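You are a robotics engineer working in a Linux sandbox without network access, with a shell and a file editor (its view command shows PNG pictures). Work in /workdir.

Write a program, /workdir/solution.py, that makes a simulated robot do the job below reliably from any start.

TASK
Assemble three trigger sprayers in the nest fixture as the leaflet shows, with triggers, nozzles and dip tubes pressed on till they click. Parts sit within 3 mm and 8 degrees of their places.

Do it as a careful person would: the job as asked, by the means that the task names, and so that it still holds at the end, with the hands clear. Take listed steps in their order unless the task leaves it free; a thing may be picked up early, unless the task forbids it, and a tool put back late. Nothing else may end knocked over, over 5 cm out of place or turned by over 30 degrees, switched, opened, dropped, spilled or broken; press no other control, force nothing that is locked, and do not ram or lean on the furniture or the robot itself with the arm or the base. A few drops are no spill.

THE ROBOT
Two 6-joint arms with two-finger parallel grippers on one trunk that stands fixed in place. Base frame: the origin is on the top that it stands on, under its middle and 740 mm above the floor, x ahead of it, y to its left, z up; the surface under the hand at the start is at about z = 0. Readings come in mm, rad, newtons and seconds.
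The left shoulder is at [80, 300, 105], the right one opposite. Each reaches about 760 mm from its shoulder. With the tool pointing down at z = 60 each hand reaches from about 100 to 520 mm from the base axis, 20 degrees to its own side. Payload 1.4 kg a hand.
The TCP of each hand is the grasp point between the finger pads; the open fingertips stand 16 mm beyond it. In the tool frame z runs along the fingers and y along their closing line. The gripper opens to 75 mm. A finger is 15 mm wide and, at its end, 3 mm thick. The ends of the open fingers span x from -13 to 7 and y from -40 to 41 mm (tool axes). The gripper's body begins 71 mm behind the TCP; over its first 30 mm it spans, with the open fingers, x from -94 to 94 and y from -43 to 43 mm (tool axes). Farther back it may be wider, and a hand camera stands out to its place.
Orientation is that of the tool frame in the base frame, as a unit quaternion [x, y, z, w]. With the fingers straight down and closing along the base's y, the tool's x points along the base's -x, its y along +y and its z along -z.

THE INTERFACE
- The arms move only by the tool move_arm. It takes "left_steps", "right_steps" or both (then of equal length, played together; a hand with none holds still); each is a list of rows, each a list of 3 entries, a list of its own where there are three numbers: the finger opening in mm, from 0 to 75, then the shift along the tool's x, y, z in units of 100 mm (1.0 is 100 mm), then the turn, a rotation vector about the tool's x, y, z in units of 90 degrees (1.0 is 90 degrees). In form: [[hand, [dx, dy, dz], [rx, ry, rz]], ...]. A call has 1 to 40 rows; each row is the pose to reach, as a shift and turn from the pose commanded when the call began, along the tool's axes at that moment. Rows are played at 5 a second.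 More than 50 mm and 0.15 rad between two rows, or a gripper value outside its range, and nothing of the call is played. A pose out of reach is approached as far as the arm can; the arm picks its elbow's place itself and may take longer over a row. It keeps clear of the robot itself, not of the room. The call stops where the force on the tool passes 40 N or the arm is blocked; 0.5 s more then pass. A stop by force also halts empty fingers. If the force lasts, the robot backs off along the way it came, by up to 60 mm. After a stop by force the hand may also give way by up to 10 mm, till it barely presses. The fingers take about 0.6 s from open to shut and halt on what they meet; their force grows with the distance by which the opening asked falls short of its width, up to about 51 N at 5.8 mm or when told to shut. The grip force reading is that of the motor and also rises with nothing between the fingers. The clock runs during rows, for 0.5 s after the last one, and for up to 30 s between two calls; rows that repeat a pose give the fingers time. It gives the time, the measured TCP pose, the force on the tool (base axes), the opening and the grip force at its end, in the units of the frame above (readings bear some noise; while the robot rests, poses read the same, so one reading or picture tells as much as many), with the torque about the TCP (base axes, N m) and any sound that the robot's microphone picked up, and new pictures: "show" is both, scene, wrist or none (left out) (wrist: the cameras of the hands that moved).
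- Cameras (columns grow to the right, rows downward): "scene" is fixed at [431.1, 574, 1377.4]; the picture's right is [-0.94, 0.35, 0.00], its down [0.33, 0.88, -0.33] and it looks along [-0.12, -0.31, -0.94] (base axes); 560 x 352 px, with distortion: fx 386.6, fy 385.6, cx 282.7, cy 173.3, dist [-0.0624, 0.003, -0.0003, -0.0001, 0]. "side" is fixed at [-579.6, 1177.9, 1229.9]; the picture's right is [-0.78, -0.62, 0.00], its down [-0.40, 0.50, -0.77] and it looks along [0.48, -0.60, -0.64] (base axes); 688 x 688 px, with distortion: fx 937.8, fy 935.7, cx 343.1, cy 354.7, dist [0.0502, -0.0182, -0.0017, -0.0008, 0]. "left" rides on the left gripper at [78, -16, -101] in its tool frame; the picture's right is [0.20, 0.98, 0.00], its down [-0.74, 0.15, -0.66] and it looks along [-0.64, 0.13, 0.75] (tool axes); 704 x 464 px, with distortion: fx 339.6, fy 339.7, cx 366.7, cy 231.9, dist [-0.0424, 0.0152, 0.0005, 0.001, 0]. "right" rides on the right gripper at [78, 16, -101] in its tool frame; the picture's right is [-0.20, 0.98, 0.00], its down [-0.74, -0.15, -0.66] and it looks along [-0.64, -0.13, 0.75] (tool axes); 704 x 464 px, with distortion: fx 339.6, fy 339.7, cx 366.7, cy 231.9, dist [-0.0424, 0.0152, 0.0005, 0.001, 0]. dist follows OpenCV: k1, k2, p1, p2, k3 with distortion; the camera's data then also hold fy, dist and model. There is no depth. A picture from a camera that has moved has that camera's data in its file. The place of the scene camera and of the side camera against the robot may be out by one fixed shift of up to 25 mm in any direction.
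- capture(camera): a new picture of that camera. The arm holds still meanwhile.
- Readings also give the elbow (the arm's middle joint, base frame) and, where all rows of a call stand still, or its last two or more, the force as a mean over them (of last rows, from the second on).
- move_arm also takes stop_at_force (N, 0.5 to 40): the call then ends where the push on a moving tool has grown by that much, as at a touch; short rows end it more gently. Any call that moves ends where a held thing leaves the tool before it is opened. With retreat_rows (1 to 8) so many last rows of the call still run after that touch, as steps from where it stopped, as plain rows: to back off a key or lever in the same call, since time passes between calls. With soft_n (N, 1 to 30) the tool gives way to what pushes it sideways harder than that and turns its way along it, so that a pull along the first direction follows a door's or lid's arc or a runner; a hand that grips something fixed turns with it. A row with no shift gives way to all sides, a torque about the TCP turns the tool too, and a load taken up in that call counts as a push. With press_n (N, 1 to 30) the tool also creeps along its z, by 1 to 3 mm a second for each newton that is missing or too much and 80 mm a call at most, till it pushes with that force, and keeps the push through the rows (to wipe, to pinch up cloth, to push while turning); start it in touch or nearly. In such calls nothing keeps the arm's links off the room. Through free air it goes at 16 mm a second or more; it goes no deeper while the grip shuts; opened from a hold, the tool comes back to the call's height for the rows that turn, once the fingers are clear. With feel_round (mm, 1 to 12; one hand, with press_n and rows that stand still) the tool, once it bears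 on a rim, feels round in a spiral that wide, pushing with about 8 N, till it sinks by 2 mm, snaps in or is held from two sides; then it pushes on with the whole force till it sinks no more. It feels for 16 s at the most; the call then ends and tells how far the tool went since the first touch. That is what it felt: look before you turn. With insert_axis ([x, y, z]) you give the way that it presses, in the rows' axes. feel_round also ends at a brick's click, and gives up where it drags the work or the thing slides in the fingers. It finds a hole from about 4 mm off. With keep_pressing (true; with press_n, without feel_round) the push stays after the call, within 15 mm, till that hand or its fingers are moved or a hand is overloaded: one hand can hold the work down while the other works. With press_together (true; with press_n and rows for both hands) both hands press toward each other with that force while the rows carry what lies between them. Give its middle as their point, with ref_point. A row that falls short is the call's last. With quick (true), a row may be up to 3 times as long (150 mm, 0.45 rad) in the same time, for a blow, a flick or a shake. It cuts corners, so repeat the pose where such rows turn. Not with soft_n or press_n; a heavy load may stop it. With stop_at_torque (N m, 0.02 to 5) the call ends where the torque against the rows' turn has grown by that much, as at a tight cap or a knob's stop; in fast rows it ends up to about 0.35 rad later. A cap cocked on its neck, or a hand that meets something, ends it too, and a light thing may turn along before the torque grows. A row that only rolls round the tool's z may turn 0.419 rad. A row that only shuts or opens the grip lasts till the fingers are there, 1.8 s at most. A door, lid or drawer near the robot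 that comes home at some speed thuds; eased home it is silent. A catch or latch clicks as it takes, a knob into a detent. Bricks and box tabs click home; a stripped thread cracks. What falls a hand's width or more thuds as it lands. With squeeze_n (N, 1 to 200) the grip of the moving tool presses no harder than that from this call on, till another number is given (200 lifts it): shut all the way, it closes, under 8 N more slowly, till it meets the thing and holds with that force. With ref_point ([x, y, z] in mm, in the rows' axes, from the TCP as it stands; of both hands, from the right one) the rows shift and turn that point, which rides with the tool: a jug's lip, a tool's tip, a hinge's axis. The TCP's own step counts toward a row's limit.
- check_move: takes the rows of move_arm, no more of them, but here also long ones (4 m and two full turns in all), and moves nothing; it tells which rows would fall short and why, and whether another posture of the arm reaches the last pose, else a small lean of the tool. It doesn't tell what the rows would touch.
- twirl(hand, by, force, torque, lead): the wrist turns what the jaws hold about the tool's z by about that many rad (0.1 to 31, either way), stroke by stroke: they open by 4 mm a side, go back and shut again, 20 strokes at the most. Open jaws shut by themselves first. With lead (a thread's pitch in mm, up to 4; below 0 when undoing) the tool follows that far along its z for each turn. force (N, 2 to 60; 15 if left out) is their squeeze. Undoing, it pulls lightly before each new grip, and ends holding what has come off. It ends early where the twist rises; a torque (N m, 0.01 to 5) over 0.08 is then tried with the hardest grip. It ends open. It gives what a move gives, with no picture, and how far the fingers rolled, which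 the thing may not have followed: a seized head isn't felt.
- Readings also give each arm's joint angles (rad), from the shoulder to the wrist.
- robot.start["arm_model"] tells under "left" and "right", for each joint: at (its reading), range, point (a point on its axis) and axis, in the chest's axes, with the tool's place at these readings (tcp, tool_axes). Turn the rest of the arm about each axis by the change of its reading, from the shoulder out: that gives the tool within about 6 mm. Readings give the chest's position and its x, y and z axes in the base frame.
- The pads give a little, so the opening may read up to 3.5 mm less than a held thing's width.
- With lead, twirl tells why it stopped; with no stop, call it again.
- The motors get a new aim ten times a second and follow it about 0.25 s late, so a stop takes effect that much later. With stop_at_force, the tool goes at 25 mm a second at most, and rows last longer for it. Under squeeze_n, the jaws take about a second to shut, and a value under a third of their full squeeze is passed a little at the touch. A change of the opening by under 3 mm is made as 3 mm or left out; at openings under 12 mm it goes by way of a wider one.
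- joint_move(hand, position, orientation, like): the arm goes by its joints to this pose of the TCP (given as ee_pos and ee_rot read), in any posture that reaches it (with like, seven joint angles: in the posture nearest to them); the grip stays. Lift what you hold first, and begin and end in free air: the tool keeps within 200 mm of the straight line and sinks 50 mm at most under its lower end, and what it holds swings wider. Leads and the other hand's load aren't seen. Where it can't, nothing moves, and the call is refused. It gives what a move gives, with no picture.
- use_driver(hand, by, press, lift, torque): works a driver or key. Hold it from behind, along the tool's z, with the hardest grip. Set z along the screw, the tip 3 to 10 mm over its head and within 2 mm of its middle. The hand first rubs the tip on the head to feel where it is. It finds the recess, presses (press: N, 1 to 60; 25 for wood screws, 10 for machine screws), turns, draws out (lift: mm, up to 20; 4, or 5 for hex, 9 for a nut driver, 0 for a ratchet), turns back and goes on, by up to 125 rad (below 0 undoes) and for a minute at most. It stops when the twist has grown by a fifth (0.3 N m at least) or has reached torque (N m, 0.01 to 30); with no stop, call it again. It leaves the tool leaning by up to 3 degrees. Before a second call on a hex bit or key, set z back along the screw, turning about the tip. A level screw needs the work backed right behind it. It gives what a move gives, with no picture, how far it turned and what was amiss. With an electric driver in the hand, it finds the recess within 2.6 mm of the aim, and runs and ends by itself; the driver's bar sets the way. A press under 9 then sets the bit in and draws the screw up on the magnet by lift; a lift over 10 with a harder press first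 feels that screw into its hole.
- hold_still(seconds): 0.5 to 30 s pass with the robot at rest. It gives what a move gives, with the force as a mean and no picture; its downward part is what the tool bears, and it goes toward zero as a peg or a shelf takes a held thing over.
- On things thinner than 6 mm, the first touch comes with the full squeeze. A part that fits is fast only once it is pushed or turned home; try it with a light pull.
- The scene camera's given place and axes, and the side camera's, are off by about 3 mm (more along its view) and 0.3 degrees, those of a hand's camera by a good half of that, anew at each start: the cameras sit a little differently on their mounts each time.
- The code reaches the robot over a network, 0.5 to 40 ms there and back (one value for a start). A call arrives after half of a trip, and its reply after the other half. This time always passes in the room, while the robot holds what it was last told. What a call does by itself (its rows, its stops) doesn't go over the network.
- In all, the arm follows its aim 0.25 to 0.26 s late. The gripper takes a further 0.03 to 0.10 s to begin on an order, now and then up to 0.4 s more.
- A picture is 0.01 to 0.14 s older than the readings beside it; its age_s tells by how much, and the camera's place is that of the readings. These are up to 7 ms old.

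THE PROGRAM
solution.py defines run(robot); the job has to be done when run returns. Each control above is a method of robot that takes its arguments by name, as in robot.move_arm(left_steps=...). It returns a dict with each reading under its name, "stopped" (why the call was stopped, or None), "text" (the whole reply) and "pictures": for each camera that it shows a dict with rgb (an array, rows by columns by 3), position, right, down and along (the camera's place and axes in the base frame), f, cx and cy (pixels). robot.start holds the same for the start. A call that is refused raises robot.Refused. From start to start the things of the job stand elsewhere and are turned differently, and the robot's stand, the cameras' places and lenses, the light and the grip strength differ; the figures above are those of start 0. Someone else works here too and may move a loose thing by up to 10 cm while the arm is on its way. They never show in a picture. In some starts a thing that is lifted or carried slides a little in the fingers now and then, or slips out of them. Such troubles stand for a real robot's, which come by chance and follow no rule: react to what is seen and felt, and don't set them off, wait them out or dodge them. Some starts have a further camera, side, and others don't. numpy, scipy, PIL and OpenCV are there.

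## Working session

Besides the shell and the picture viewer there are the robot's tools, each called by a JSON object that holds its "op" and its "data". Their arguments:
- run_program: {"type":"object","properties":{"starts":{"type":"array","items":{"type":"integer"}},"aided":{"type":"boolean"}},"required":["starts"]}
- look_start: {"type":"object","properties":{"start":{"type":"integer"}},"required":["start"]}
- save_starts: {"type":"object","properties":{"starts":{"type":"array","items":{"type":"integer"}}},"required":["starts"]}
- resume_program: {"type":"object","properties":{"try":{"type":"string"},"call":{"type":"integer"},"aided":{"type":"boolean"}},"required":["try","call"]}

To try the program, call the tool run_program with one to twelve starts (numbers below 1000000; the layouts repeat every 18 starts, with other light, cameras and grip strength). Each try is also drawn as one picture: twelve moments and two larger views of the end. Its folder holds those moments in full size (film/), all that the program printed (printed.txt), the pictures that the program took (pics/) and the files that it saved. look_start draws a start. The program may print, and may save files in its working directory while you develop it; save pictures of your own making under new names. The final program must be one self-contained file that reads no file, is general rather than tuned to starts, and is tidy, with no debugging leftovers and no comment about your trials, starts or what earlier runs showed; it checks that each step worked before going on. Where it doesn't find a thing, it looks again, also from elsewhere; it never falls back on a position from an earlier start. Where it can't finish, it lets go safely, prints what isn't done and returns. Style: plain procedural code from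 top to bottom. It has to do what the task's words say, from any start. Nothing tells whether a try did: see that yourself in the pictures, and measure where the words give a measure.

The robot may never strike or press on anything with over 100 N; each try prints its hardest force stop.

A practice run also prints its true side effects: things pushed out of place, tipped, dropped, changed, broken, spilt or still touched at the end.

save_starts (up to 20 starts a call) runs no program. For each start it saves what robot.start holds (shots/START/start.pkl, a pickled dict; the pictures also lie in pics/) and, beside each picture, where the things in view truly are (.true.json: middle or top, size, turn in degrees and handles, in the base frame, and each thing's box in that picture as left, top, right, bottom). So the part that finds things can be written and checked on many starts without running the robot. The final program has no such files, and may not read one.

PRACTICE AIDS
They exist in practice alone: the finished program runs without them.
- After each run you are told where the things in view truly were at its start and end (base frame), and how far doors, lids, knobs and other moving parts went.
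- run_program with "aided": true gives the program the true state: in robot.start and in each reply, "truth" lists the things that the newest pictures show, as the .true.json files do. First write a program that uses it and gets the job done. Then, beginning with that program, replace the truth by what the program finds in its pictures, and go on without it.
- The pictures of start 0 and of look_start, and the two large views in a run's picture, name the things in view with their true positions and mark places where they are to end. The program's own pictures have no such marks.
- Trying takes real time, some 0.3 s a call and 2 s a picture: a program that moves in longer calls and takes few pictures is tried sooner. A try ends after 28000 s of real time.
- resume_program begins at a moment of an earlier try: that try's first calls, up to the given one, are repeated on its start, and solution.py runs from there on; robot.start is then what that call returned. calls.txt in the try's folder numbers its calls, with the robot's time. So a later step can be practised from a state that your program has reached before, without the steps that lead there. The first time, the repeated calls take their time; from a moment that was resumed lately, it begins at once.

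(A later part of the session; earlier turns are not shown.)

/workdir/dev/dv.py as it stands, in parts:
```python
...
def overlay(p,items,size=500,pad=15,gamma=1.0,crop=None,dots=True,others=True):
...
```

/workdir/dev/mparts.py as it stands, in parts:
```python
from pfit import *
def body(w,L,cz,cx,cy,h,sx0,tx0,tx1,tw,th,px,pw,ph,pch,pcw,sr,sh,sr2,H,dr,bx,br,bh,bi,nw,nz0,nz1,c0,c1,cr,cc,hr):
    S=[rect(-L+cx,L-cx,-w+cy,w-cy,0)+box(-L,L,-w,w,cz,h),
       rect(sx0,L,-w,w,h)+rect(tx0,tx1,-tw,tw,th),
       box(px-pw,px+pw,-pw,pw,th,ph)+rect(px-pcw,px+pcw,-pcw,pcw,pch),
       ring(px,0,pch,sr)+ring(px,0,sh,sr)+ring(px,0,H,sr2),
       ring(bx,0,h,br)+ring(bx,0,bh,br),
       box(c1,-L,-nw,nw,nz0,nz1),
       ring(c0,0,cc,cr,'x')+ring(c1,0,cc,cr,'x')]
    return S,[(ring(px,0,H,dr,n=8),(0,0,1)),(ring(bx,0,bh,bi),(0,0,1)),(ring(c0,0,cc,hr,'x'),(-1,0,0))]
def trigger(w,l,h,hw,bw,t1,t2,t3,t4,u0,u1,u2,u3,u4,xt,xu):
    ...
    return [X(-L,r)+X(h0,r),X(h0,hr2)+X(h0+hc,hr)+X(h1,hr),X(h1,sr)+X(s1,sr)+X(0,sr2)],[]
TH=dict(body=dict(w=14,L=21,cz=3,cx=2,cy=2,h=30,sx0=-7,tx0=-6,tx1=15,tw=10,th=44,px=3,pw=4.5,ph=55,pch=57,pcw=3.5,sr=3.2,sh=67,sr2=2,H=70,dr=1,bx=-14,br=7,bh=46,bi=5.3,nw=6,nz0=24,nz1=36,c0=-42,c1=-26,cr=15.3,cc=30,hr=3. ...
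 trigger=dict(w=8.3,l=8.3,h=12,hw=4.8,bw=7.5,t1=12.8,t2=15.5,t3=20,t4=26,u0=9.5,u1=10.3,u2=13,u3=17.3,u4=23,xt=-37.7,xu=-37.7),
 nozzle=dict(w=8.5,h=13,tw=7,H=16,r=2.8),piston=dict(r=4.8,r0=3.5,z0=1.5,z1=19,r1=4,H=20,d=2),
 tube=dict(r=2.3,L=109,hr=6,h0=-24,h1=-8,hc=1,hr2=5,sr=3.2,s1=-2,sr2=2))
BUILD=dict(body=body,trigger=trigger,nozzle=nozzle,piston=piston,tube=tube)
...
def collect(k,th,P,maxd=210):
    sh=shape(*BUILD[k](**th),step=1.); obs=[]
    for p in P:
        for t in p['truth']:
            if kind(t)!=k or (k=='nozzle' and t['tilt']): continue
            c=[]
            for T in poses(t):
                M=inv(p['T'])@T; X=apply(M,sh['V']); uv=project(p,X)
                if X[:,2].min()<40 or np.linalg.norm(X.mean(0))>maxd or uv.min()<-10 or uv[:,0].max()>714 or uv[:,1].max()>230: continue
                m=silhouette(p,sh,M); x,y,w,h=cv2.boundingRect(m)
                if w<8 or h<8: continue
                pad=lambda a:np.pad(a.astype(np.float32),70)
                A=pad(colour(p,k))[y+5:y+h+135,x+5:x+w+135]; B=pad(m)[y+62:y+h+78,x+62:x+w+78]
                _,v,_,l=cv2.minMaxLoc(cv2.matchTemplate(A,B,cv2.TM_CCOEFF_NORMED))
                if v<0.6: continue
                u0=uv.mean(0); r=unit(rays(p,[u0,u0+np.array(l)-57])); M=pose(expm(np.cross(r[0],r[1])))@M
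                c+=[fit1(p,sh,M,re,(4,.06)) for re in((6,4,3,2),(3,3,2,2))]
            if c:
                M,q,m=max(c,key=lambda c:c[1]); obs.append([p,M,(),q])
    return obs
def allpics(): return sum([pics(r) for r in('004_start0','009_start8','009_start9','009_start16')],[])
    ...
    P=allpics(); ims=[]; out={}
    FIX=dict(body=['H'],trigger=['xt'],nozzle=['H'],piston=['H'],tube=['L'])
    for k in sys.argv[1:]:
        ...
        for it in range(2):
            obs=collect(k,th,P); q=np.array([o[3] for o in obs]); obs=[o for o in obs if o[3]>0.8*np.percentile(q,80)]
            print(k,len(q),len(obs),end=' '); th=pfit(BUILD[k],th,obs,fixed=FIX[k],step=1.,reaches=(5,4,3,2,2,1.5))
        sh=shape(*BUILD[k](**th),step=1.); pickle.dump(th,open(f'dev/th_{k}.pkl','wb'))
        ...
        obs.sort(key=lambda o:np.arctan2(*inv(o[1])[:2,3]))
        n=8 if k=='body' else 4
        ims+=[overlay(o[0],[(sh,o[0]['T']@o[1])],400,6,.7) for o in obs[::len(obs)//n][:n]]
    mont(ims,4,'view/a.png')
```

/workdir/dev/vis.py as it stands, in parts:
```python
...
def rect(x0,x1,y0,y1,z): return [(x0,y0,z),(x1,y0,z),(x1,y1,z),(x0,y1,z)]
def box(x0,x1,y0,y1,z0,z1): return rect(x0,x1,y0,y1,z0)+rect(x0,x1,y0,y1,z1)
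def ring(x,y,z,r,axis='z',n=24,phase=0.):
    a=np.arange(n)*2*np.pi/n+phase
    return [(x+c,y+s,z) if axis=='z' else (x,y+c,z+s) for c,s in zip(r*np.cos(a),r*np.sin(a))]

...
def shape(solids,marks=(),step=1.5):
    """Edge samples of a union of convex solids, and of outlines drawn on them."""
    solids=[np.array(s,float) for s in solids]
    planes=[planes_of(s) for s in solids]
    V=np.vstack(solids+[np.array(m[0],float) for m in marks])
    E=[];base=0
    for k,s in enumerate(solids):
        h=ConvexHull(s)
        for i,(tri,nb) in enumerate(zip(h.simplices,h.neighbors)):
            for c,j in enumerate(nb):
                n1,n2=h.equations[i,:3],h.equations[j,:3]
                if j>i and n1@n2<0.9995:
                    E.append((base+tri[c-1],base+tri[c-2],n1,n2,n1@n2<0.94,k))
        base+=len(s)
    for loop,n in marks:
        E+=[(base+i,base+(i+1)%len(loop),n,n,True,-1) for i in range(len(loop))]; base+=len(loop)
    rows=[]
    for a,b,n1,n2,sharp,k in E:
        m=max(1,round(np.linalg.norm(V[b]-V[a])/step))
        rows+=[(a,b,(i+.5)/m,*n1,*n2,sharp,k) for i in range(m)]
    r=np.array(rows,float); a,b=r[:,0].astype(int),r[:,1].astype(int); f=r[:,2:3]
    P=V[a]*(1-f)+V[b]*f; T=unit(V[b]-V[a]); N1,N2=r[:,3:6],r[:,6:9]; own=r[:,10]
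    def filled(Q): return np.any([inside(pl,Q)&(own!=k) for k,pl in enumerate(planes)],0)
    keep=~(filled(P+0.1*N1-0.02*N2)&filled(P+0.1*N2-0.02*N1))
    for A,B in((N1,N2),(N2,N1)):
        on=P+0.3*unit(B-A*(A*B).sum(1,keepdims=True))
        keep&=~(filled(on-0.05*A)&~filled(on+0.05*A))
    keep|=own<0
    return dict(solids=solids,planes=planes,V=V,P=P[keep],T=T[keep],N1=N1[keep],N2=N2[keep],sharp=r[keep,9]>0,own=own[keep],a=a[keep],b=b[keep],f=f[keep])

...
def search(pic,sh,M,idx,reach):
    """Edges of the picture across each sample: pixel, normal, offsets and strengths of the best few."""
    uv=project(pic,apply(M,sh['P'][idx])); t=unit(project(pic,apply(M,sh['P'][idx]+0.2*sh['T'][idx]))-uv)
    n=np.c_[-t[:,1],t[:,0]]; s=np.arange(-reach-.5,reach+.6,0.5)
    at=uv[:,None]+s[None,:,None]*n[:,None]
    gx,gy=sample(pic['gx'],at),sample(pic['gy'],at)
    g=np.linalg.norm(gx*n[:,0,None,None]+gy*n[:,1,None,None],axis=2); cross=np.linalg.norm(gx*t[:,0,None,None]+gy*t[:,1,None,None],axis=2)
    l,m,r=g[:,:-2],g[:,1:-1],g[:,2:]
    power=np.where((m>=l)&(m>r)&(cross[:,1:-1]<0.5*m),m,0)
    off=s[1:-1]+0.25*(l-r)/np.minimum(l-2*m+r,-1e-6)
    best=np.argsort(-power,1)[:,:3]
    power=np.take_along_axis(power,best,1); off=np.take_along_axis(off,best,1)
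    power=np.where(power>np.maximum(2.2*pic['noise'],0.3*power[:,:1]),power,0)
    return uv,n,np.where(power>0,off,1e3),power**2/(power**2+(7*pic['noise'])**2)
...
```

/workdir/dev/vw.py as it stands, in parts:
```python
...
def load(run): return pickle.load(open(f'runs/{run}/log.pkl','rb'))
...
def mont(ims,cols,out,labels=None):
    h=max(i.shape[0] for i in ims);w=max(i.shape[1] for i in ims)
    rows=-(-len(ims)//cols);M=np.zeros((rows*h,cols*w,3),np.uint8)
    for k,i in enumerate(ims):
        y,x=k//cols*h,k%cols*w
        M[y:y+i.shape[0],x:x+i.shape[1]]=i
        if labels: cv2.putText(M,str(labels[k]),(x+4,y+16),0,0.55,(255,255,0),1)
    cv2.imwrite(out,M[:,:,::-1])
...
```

View /workdir/view/a.png

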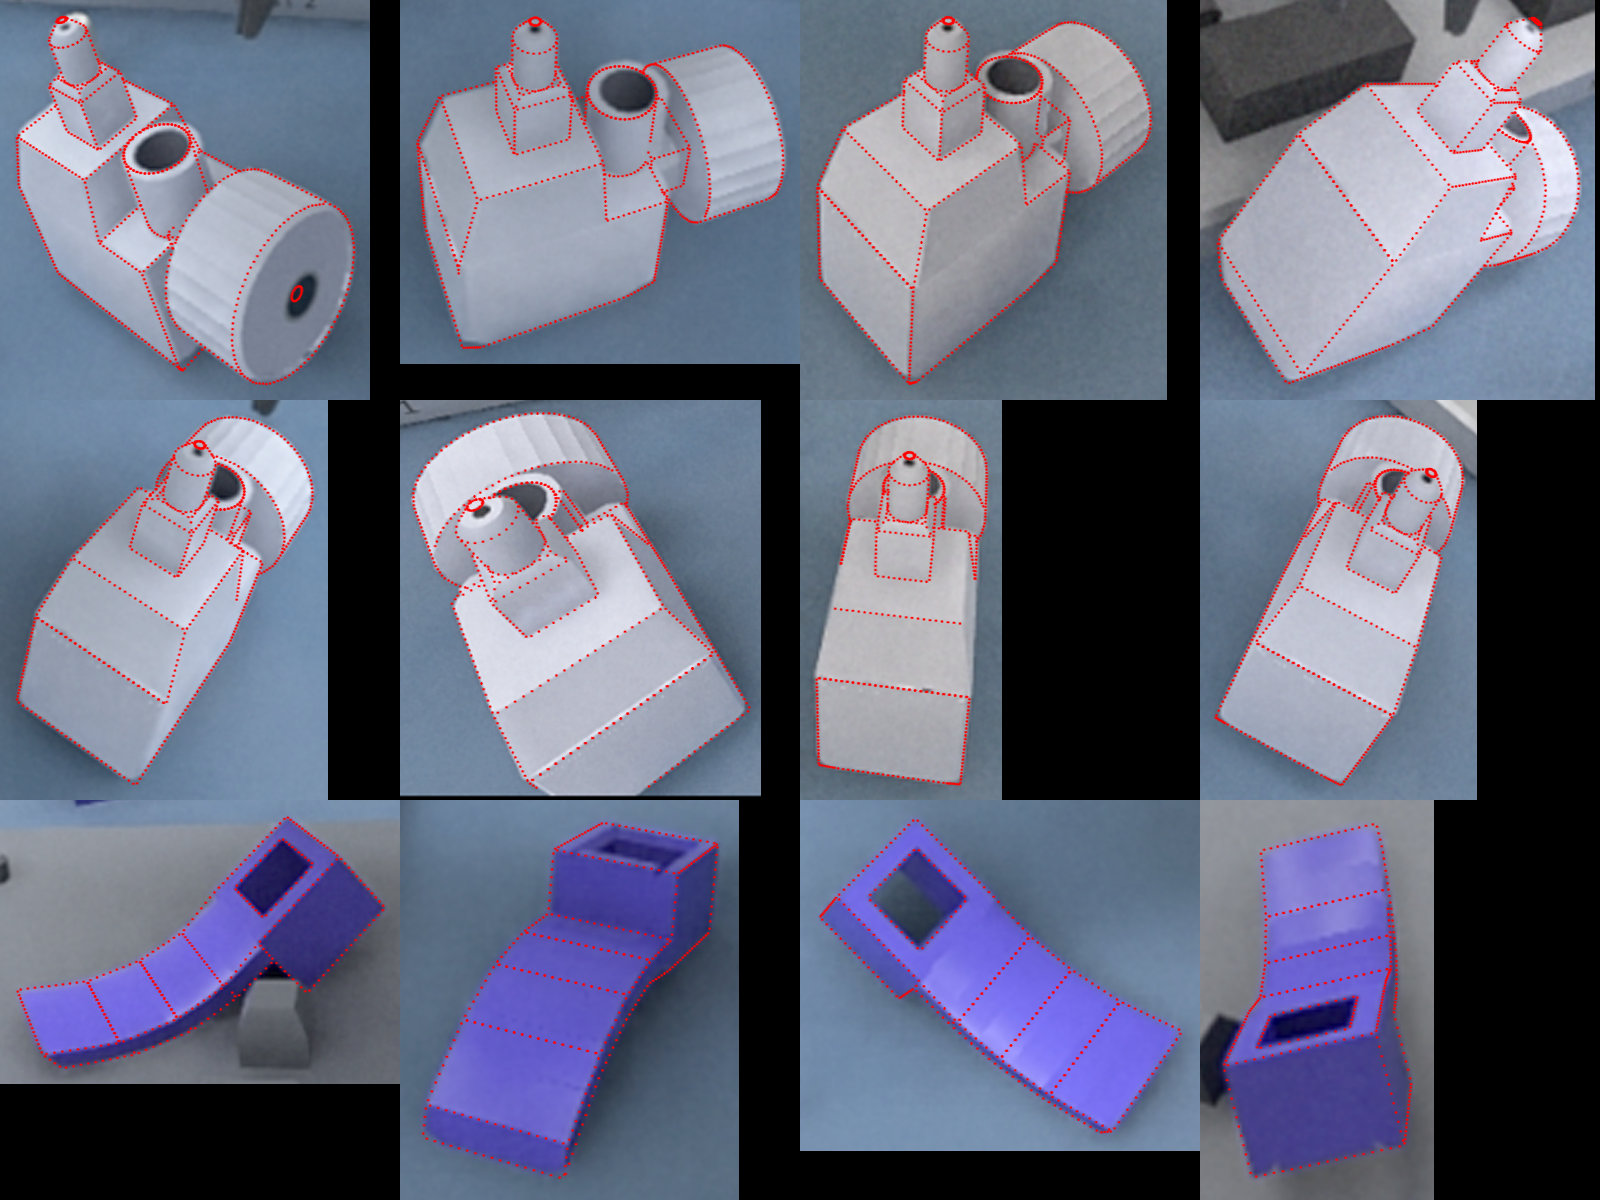

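```bash
cd /workdir && python3 - <<'E'
s=open('dev/vis.py').read()
s=s.replace("""    for loop,n in marks:
        E+=[(base+i,base+(i+1)%len(loop),n,n,True,-1) for i in range(len(loop))]; base+=len(loop)""","""    for loop,n,dark in marks:
        A=np.array(loop,float); turn=np.sign(np.cross(A[1]-A[0],A[2]-A[1])@n)
        E+=[(base+i,base+(i+1)%len(loop),n,n,True,-2+dark*turn) for i in range(len(loop))]; base+=len(loop)""")
s=s.replace("keep&=~(filled(on-0.05*A)&~filled(on+0.05*A))","keep&=~(filled(on-0.12*A)&~filled(on+0.12*A))")
s=s.replace("own=own[keep],","own=own[keep],side=np.where(own<0,own+2,0)[keep],")
s=s.replace("""    g=np.linalg.norm(gx*n[:,0,None,None]+gy*n[:,1,None,None],axis=2); cross""","""    rise=gx*n[:,0,None,None]+gy*n[:,1,None,None]; g=np.linalg.norm(rise,axis=2)*(rise.sum(2)*sh['side'][idx,None]>=0); cross""")
open('dev/vis.py','w').write(s)
s=open('dev/mparts.py').read()
s=s.replace("def body(w,L,cz,cx,cy,","def body(w,L,Lf,cz,cx,cxf,cy,").replace("rect(-L+cx,L-cx,-w+cy,w-cy,0)+box(-L,L,-w,w,cz,h)","rect(-Lf+cxf,L-cx,-w+cy,w-cy,0)+box(-Lf,L,-w,w,cz,h)").replace("box(c1,-L,","box(c1,-Lf,")
s=s.replace("(0,0,1))","(0,0,1),1)").replace("(-1,0,0))","(-1,0,0),1)").replace("[(ring(0,0,H,r),(0,0,1),1)]","[(ring(0,0,H,r),(0,0,1),-1)]").replace("hw,h),(0,0,1),1)]","hw,h),(0,0,1),0)]")
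a=s.index("TH=dict(body=");b=s.index(" trigger=dict(")
s=s[:a]+"TH=dict(body=dict(w=14,L=21,Lf=20,cz=5,cx=3,cxf=3,cy=2,h=33,sx0=-6,tx0=-5.6,tx1=16.6,tw=11.6,th=47,px=3,pw=5,ph=58.5,pch=60,pcw=3.5,sr=3.6,sh=67.5,sr2=2.2,H=70,dr=1,bx=-14,br=7,bh=49,bi=5.2,nw=6.4,nz0=24,nz1=36,c0=-42,c1=-26.3,cr=15.5,cc=30,hr=3.6),\n"+s[b:]
s=s.replace("h=12,hw=4.8,bw=7.5,t1=12.8,t2=15.5,t3=20,t4=26,u0=9.5,u1=10.3,u2=13,u3=17.3,u4=23","h=12.3,hw=5.2,bw=8.3,t1=11.8,t2=13.6,t3=17.7,t4=25.2,u0=8.4,u1=8.7,u2=10.4,u3=14.6,u4=21.5")
s=s.replace("body=['H'],trigger=['xt'],nozzle=['H']","body=['L','c0'],trigger=['xt'],nozzle=['w']").replace("reaches=(5,4,3,2,2,1.5)","reaches=(3,3,2,2,2,1.5)").replace("n=8 if k=='body' else 4","n=4").replace("400,6,.7","340,6,.7")
open('dev/mparts.py','w').write(s)
E
python3 dev/mparts.py trigger; python3 dev/mparts.py body nozzle piston tube
```

```text
trigger 36 30 inl 0.85 med 0.114 w=8.34, l=8.34, h=12.29, hw=5.22, bw=8.33, t1=11.50, t2=13.50, t3=17.71, t4=25.03, u0=8.30, u1=8.66, u2=10.35, u3=14.53, u4=21.41, xu=-37.48
trigger 36 29 inl 0.85 med 0.116 w=8.34, l=8.33, h=12.28, hw=5.22, bw=8.32, t1=11.49, t2=13.49, t3=17.74, t4=25.00, u0=8.29, u1=8.66, u2=10.34, u3=14.47, u4=21.38, xu=-37.35
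body 25 15 inl 0.69 med 0.204 w=14.09, Lf=18.63, cz=5.80, cx=2.78, cxf=2.88?, cy=2.35, h=33.47, sx0=-6.34, tx0=-5.48, tx1=17.34, tw=11.72, th=47.15, px=3.57, pw=5.12, ph=58.45, pch=60.08, pcw=3.61, sr=3.71, sh=68.31?, sr2=2.60, H=70.75, dr=1.01, bx=-14.96, br=7.35, bh=49.21, bi=5.24, nw=6.63, nz0=24.07?, nz1=36.16?, c1=-26.14, cr=15.86, cc=29.62, hr=2.01
body 25 17 inl 0.70 med 0.197 w=14.08, Lf=18.19, cz=5.96, cx=2.73?, cxf=2.88?, cy=2.46, h=32.78, sx0=-5.90, tx0=-5.53, tx1=17.27, tw=11.73, th=47.30, px=3.49, pw=5.11, ph=58.64, pch=60.22, pcw=3.60, sr=3.70, sh=68.66?, sr2=2.59, H=70.90, dr=0.99, bx=-14.98, br=7.34, bh=49.40, bi=5.23, nw=6.59, nz0=24.03?, nz1=36.30?, c1=-26.15, cr=15.85, cc=29.87, hr=1.77
nozzle 17 11 inl 0.82 med 0.122 h=13.12, tw=6.61, H=15.63, r=3.00
nozzle 17 12 inl 0.83 med 0.118 h=13.14, tw=6.58, H=15.62, r=2.98
piston 14 10 inl 0.87 med 0.102 r=4.90, r0=3.38?, z0=1.25?, z1=18.97, r1=4.36, d=2.06
piston 13 11 inl 0.86 med 0.103 r=4.90, r0=3.27?, z0=1.22?, z1=18.96?, r1=4.87, d=1.97
tube 3 2 inl 0.65 med 0.129 r=1.76, hr=5.89, h0=-24.12?, h1=-8.26?, hc=1.04?, hr2=4.93?, sr=2.98, s1=-1.51?, sr2=1.69?
tube 3 2 inl 0.66 med 0.113 r=1.74, hr=5.78, h0=-24.27?, h1=-7.71?, hc=0.86?, hr2=4.75?, sr=2.89, s1=-1.47?, sr2=1.39?Traceback (most recent call last):
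  File "/workdir/dev/mparts.py", line 77, in <module>
    ims+=[overlay(o[0],[(sh,o[0]['T']@o[1])],340,6,.7) for o in obs[::len(obs)//n][:n]]
                                                                ~~~^^^^^^^^^^^^^^^
ValueError: slice step cannot be zero
```

View /workdir/view/a.png

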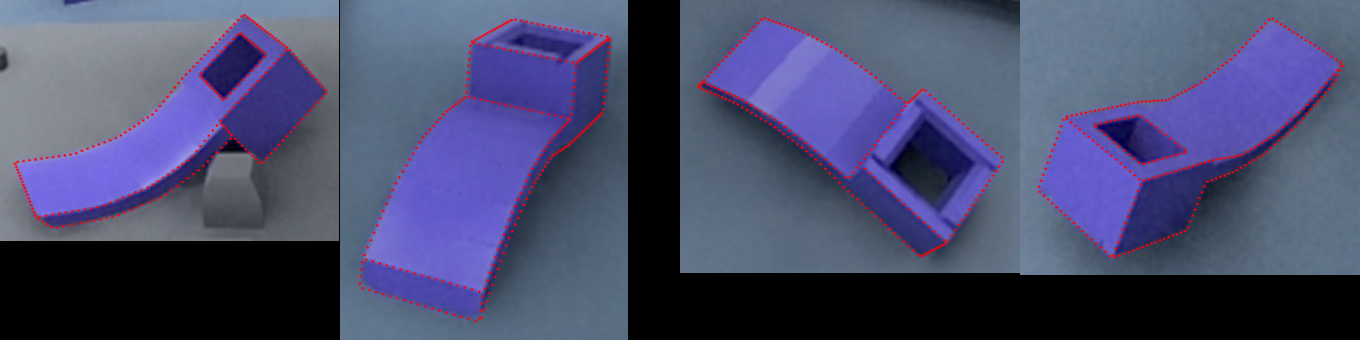

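```bash
cd /workdir
cat > dev/t.py <<'E'
from mparts import *
P=allpics(); ims=[]
for k in('body','tube'):
    th=pickle.load(open(f'dev/th_{k}.pkl','rb'))
    obs=collect(k,th,P,260); sh=shape(*BUILD[k](**th),step=1.5)
    if k=='body':
        obs=[o for o in obs if inv(o[1])[0,3]<-20]
        obs.sort(key=lambda o:inv(o[1])[2,3]); print([(round(o[3],2),inv(o[1])[:3,3].round()) for o in obs[:6]])
    ims+=[overlay(o[0],[(sh,o[0]['T']@o[1])],400,6,.9) for o in obs[:6 if k=='body' else 2]]
mont(ims,4,'view/a.png')
E
python3 dev/t.py
```

```text
[(np.float64(0.7), array([-129.,   68.,  164.])), (np.float64(0.65), array([-81., 121., 170.])), (np.float64(0.68), array([ -74., -118.,  187.])), (np.float64(0.59), array([-35., 102., 188.])), (np.float64(0.71), array([-97.,  31., 199.])), (np.float64(0.72), array([-102.,    2.,  200.]))]
```

View /workdir/view/a.png

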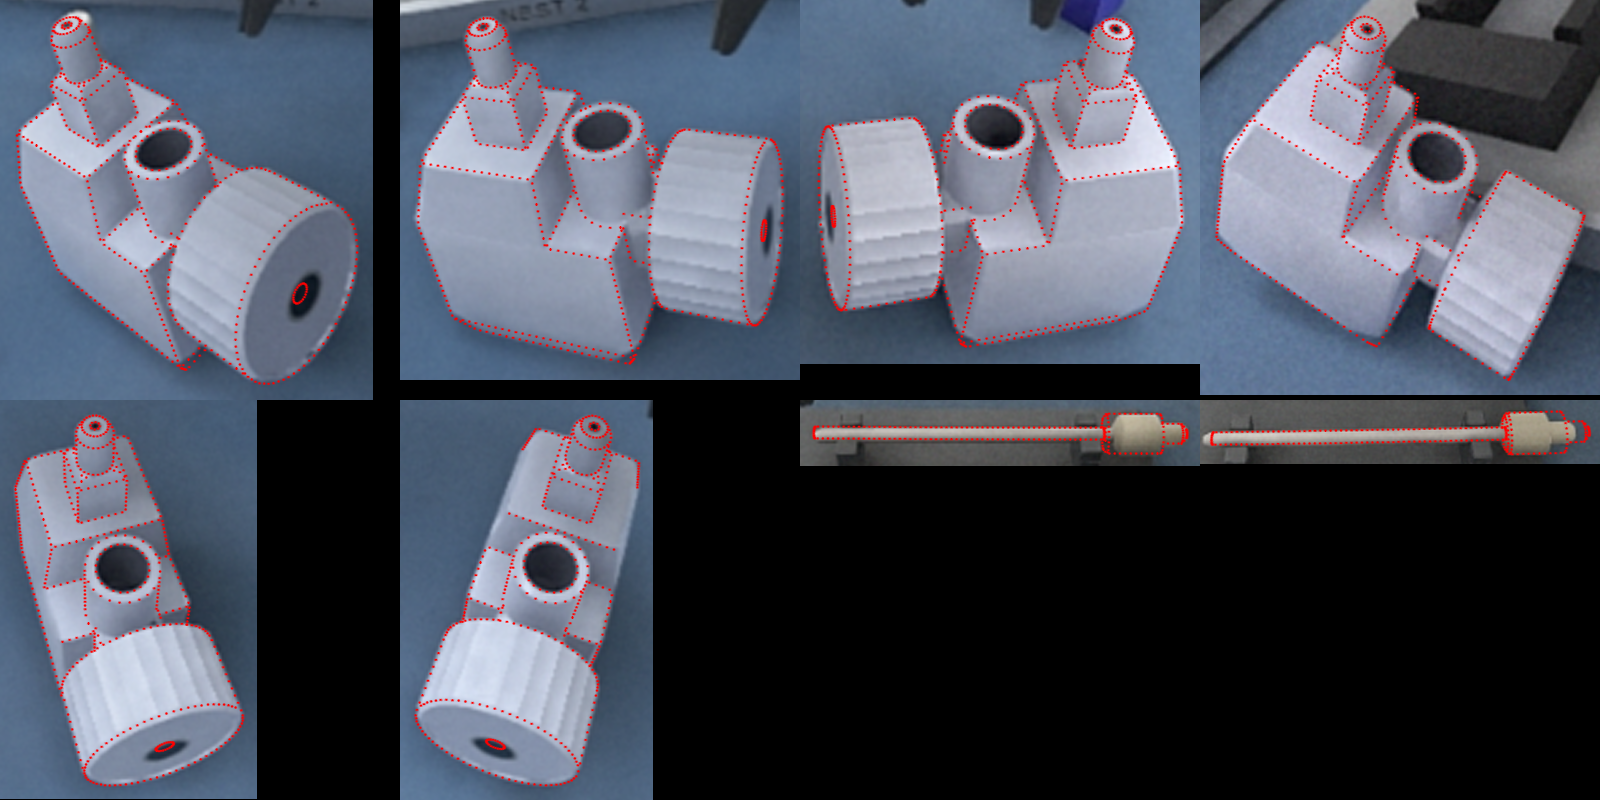

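```bash
cd /workdir && python3 - <<'E'
s=open('dev/mparts.py').read()
s=s.replace("nw,nz0,nz1,c0,c1,cr,cc,hr)","nw,ca,cb,cr0,c0,c1,cr,cc,hr)").replace("box(c1,-Lf,-nw,nw,nz0,nz1)","ring(c1,0,cc,nw,'x')+ring(-Lf,0,cc,nw,'x')").replace("ring(c0,0,cc,cr,'x')+ring(c1,0,cc,cr,'x')","ring(c0,0,cc,cr0,'x')+ring(ca,0,cc,cr,'x')+ring(cb,0,cc,cr,'x')+ring(c1,0,cc,cr0,'x')")
s=s.replace("def body(w,L,Lf,","def body(w,L,Lf,Lb,").replace("rect(-Lf+cxf,L-cx,-w+cy,w-cy,0)+box(-Lf,L,-w,w,cz,h)","rect(-Lb+cxf,L-cx,-w+cy,w-cy,0)+rect(-Lb,L,-w,w,cz)+rect(-Lf,L,-w,w,h)")
a=s.index("TH=dict(body=");b=s.index(" trigger=dict(")
s=s[:a]+"TH=dict(body=dict(w=14,L=21,Lf=19.5,Lb=19.5,cz=5.5,cx=3,cxf=3,cy=2.4,h=32.2,sx0=-5.4,tx0=-5.1,tx1=17.3,tw=11.5,th=46.5,px=3.8,pw=5,ph=57.7,pch=59.3,pcw=3.5,sr=3.6,sh=67.7,sr2=2.5,H=69.8,dr=1,bx=-14.3,br=7.2,bh=48.6,bi=5.15,nw=7,ca=-40.8,cb=-25.8,cr0=14.7,c0=-42,c1=-24.8,cr=15.5,cc=29.3,hr=3.7),\n"+s[b:]
s=s.replace("r=2.3,L=109,hr=6,h0=-24,h1=-8,hc=1,hr2=5,sr=3.2,s1=-2,sr2=2","r=1.8,L=108,hr=5.9,h0=-21.7,h1=-7,hc=2,hr2=4.3,sr=3.,s1=-1.5,sr2=1.8").replace("obs[::len(obs)//n]","obs[::max(1,len(obs)//n)]").replace("obs=collect(k,th,P);","obs=collect(k,th,P,240);").replace("for re in((6,4,3,2),(3,3,2,2))]","for re in((10,6,4,3,2),(6,4,3,2),(3,3,2,2))]").replace("if v<0.6: continue","if v<0.5: continue")
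open('dev/mparts.py','w').write(s)
E
python3 dev/mparts.py body nozzle piston tube
```

```text
body 30 19 inl 0.71 med 0.193 w=13.99, Lf=18.60, Lb=17.72, cz=5.12, cx=2.62, cxf=2.97?, cy=2.21, h=33.52, sx0=-6.33, tx0=-5.19, tx1=17.38, tw=11.63, th=46.75, px=3.78, pw=5.06, ph=58.04, pch=59.68, pcw=3.58, sr=3.67, sh=68.04, sr2=2.58, H=70.30, dr=0.99, bx=-14.55, br=7.28, bh=48.86, bi=5.18, nw=6.90, ca=-41.13, cb=-25.64, cr0=14.87, c1=-25.33, cr=15.76, cc=29.38, hr=3.67
body 30 22 inl 0.70 med 0.196 w=13.94, Lf=18.67, Lb=17.71, cz=5.37, cx=3.64, cxf=3.05?, cy=2.30, h=33.90, sx0=-6.47, tx0=-5.32, tx1=17.25, tw=11.64, th=47.07, px=3.62, pw=5.06, ph=58.34, pch=59.98, pcw=3.56, sr=3.67, sh=68.41, sr2=2.56, H=70.61, dr=0.98, bx=-14.64, br=7.27, bh=49.17, bi=5.16, nw=6.92, ca=-41.19, cb=-25.69, cr0=14.82, c1=-25.42, cr=15.73, cc=29.70, hr=3.64
nozzle 24 15 inl 0.82 med 0.120 h=13.12, tw=6.62, H=15.65, r=2.97
nozzle 24 15 inl 0.82 med 0.118 h=13.14, tw=6.59, H=15.63, r=2.96
piston 22 14 inl 0.85 med 0.105 r=4.89, r0=3.38?, z0=1.09, z1=19.03, r1=4.27, d=2.05
piston 21 14 inl 0.85 med 0.108 r=4.91, r0=3.24?, z0=1.15, z1=19.00?, r1=4.86, d=1.81
tube 8 5 inl 0.70 med 0.177 r=1.88, hr=5.91, h0=-20.96?, h1=-8.64?, hc=1.52, hr2=3.99?, sr=3.07, s1=-0.72?, sr2=1.89?
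tube 9 4 inl 0.75 med 0.144 r=1.92, hr=5.92, h0=-21.06?, h1=-8.66?, hc=1.50, hr2=3.90?, sr=3.05, s1=-0.76?, sr2=1.89?
```

View /workdir/view/a.png

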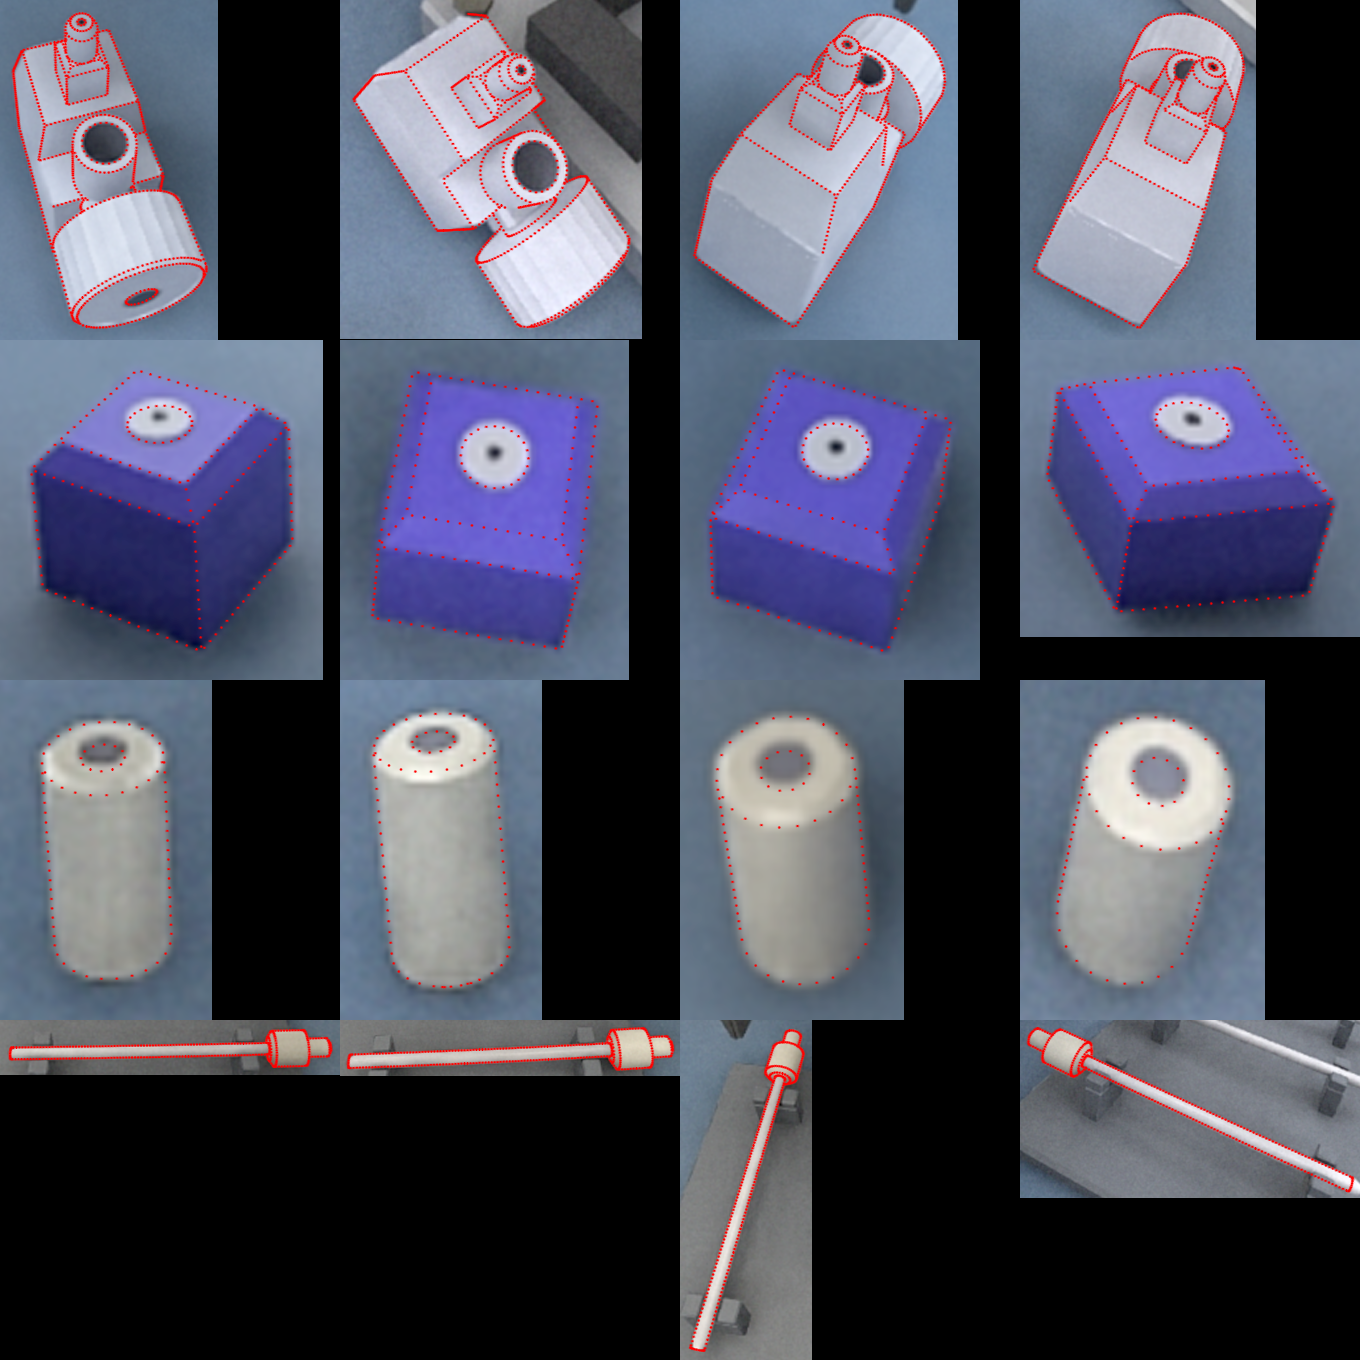

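```bash
cd /workdir && ls -la . dev runs view 2>/dev/null | head -120
```

```text
.:
total 44
drwxr-xr-x  8 agent agent 4096 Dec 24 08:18 .
drwxr-xr-x 22 root  root  4096 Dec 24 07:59 ..
drwxr-xr-x  2 agent agent 4096 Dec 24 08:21 dev
drwxr-xr-x  2 agent agent 4096 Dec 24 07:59 pics
drwxr-xr-x 18 agent agent 4096 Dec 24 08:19 runs
drwxr-xr-x 20 agent agent 4096 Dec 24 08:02 shots
-rw-r--r--  1 agent agent 6289 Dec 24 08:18 solution.py
drwxr-xr-x  3 agent agent 4096 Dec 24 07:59 start0
drwxr-xr-x  2 agent agent 4096 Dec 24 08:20 view

dev:
total 852
drwxr-xr-x 2 agent agent   4096 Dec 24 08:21 .
drwxr-xr-x 8 agent agent   4096 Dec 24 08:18 ..
-rw-r--r-- 1 agent agent   1736 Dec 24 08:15 dv.py
-rw-r--r-- 1 agent agent   2700 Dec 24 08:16 err.py
-rw-r--r-- 1 agent agent 116840 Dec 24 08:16 fix.pkl
-rw-r--r-- 1 agent agent   1634 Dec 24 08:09 kin.py
-rw-r--r-- 1 agent agent   1821 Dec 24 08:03 lib0.py
-rw-r--r-- 1 agent agent   2062 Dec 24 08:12 lib1.py
-rw-r--r-- 1 agent agent 326784 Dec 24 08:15 mask_left.npy
-rw-r--r-- 1 agent agent 326784 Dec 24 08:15 mask_right.npy
-rw-r--r-- 1 agent agent   1722 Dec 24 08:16 mfix.py
-rw-r--r-- 1 agent agent   1630 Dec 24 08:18 mock.py
-rw-r--r-- 1 agent agent    370 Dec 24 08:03 mont.py
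-rw-r--r-- 1 agent agent   5031 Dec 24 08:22 mparts.py
-rw-r--r-- 1 agent agent    533 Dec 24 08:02 overview.py
-rw-r--r-- 1 agent agent   2594 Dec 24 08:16 pfit.py
-rw-r--r-- 1 agent agent   2051 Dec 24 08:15 rough.py
-rw-r--r-- 1 agent agent    479 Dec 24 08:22 t.py
-rw-r--r-- 1 agent agent    963 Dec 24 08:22 th_body.pkl
-rw-r--r-- 1 agent agent    208 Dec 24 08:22 th_nozzle.pkl
-rw-r--r-- 1 agent agent    250 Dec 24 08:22 th_piston.pkl
-rw-r--r-- 1 agent agent    473 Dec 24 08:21 th_trigger.pkl
-rw-r--r-- 1 agent agent    325 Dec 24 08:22 th_tube.pkl
-rw-r--r-- 1 agent agent   6320 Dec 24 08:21 vis.py
-rw-r--r-- 1 agent agent    764 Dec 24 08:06 vw.py

runs:
total 72
drwxr-xr-x 18 agent agent 4096 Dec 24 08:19 .
drwxr-xr-x  8 agent agent 4096 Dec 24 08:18 ..
drwxr-xr-x  3 agent agent 4096 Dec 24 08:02 002_start1
drwxr-xr-x  4 agent agent 4096 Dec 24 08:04 003_start0
drwxr-xr-x  4 agent agent 4096 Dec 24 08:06 004_start0
drwxr-xr-x  4 agent agent 4096 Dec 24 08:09 005_start0
drwxr-xr-x  4 agent agent 4096 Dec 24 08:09 005_start19
drwxr-xr-x  4 agent agent 4096 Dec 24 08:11 006_start0
drwxr-xr-x  4 agent agent 4096 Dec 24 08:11 006_start18
drwxr-xr-x  4 agent agent 4096 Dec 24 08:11 006_start36
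drwxr-xr-x  4 agent agent 4096 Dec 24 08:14 007_start18
drwxr-xr-x  4 agent agent 4096 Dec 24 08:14 007_start54
drwxr-xr-x  4 agent agent 4096 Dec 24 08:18 008_start16
drwxr-xr-x  4 agent agent 4096 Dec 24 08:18 008_start8
drwxr-xr-x  4 agent agent 4096 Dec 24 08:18 008_start9
drwxr-xr-x  4 agent agent 4096 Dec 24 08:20 009_start16
drwxr-xr-x  4 agent agent 4096 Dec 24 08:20 009_start8
drwxr-xr-x  4 agent agent 4096 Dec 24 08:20 009_start9

view:
total 10064
drwxr-xr-x 2 agent agent    4096 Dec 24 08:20 .
drwxr-xr-x 8 agent agent    4096 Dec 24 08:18 ..
-rw-r--r-- 1 agent agent 1378432 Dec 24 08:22 a.png
-rw-r--r-- 1 agent agent 1549469 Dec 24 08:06 b.png
-rw-r--r-- 1 agent agent 2162693 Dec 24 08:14 c.png
-rw-r--r-- 1 agent agent 2589215 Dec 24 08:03 scenes0.png
-rw-r--r-- 1 agent agent 2601984 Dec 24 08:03 scenes1.png
```

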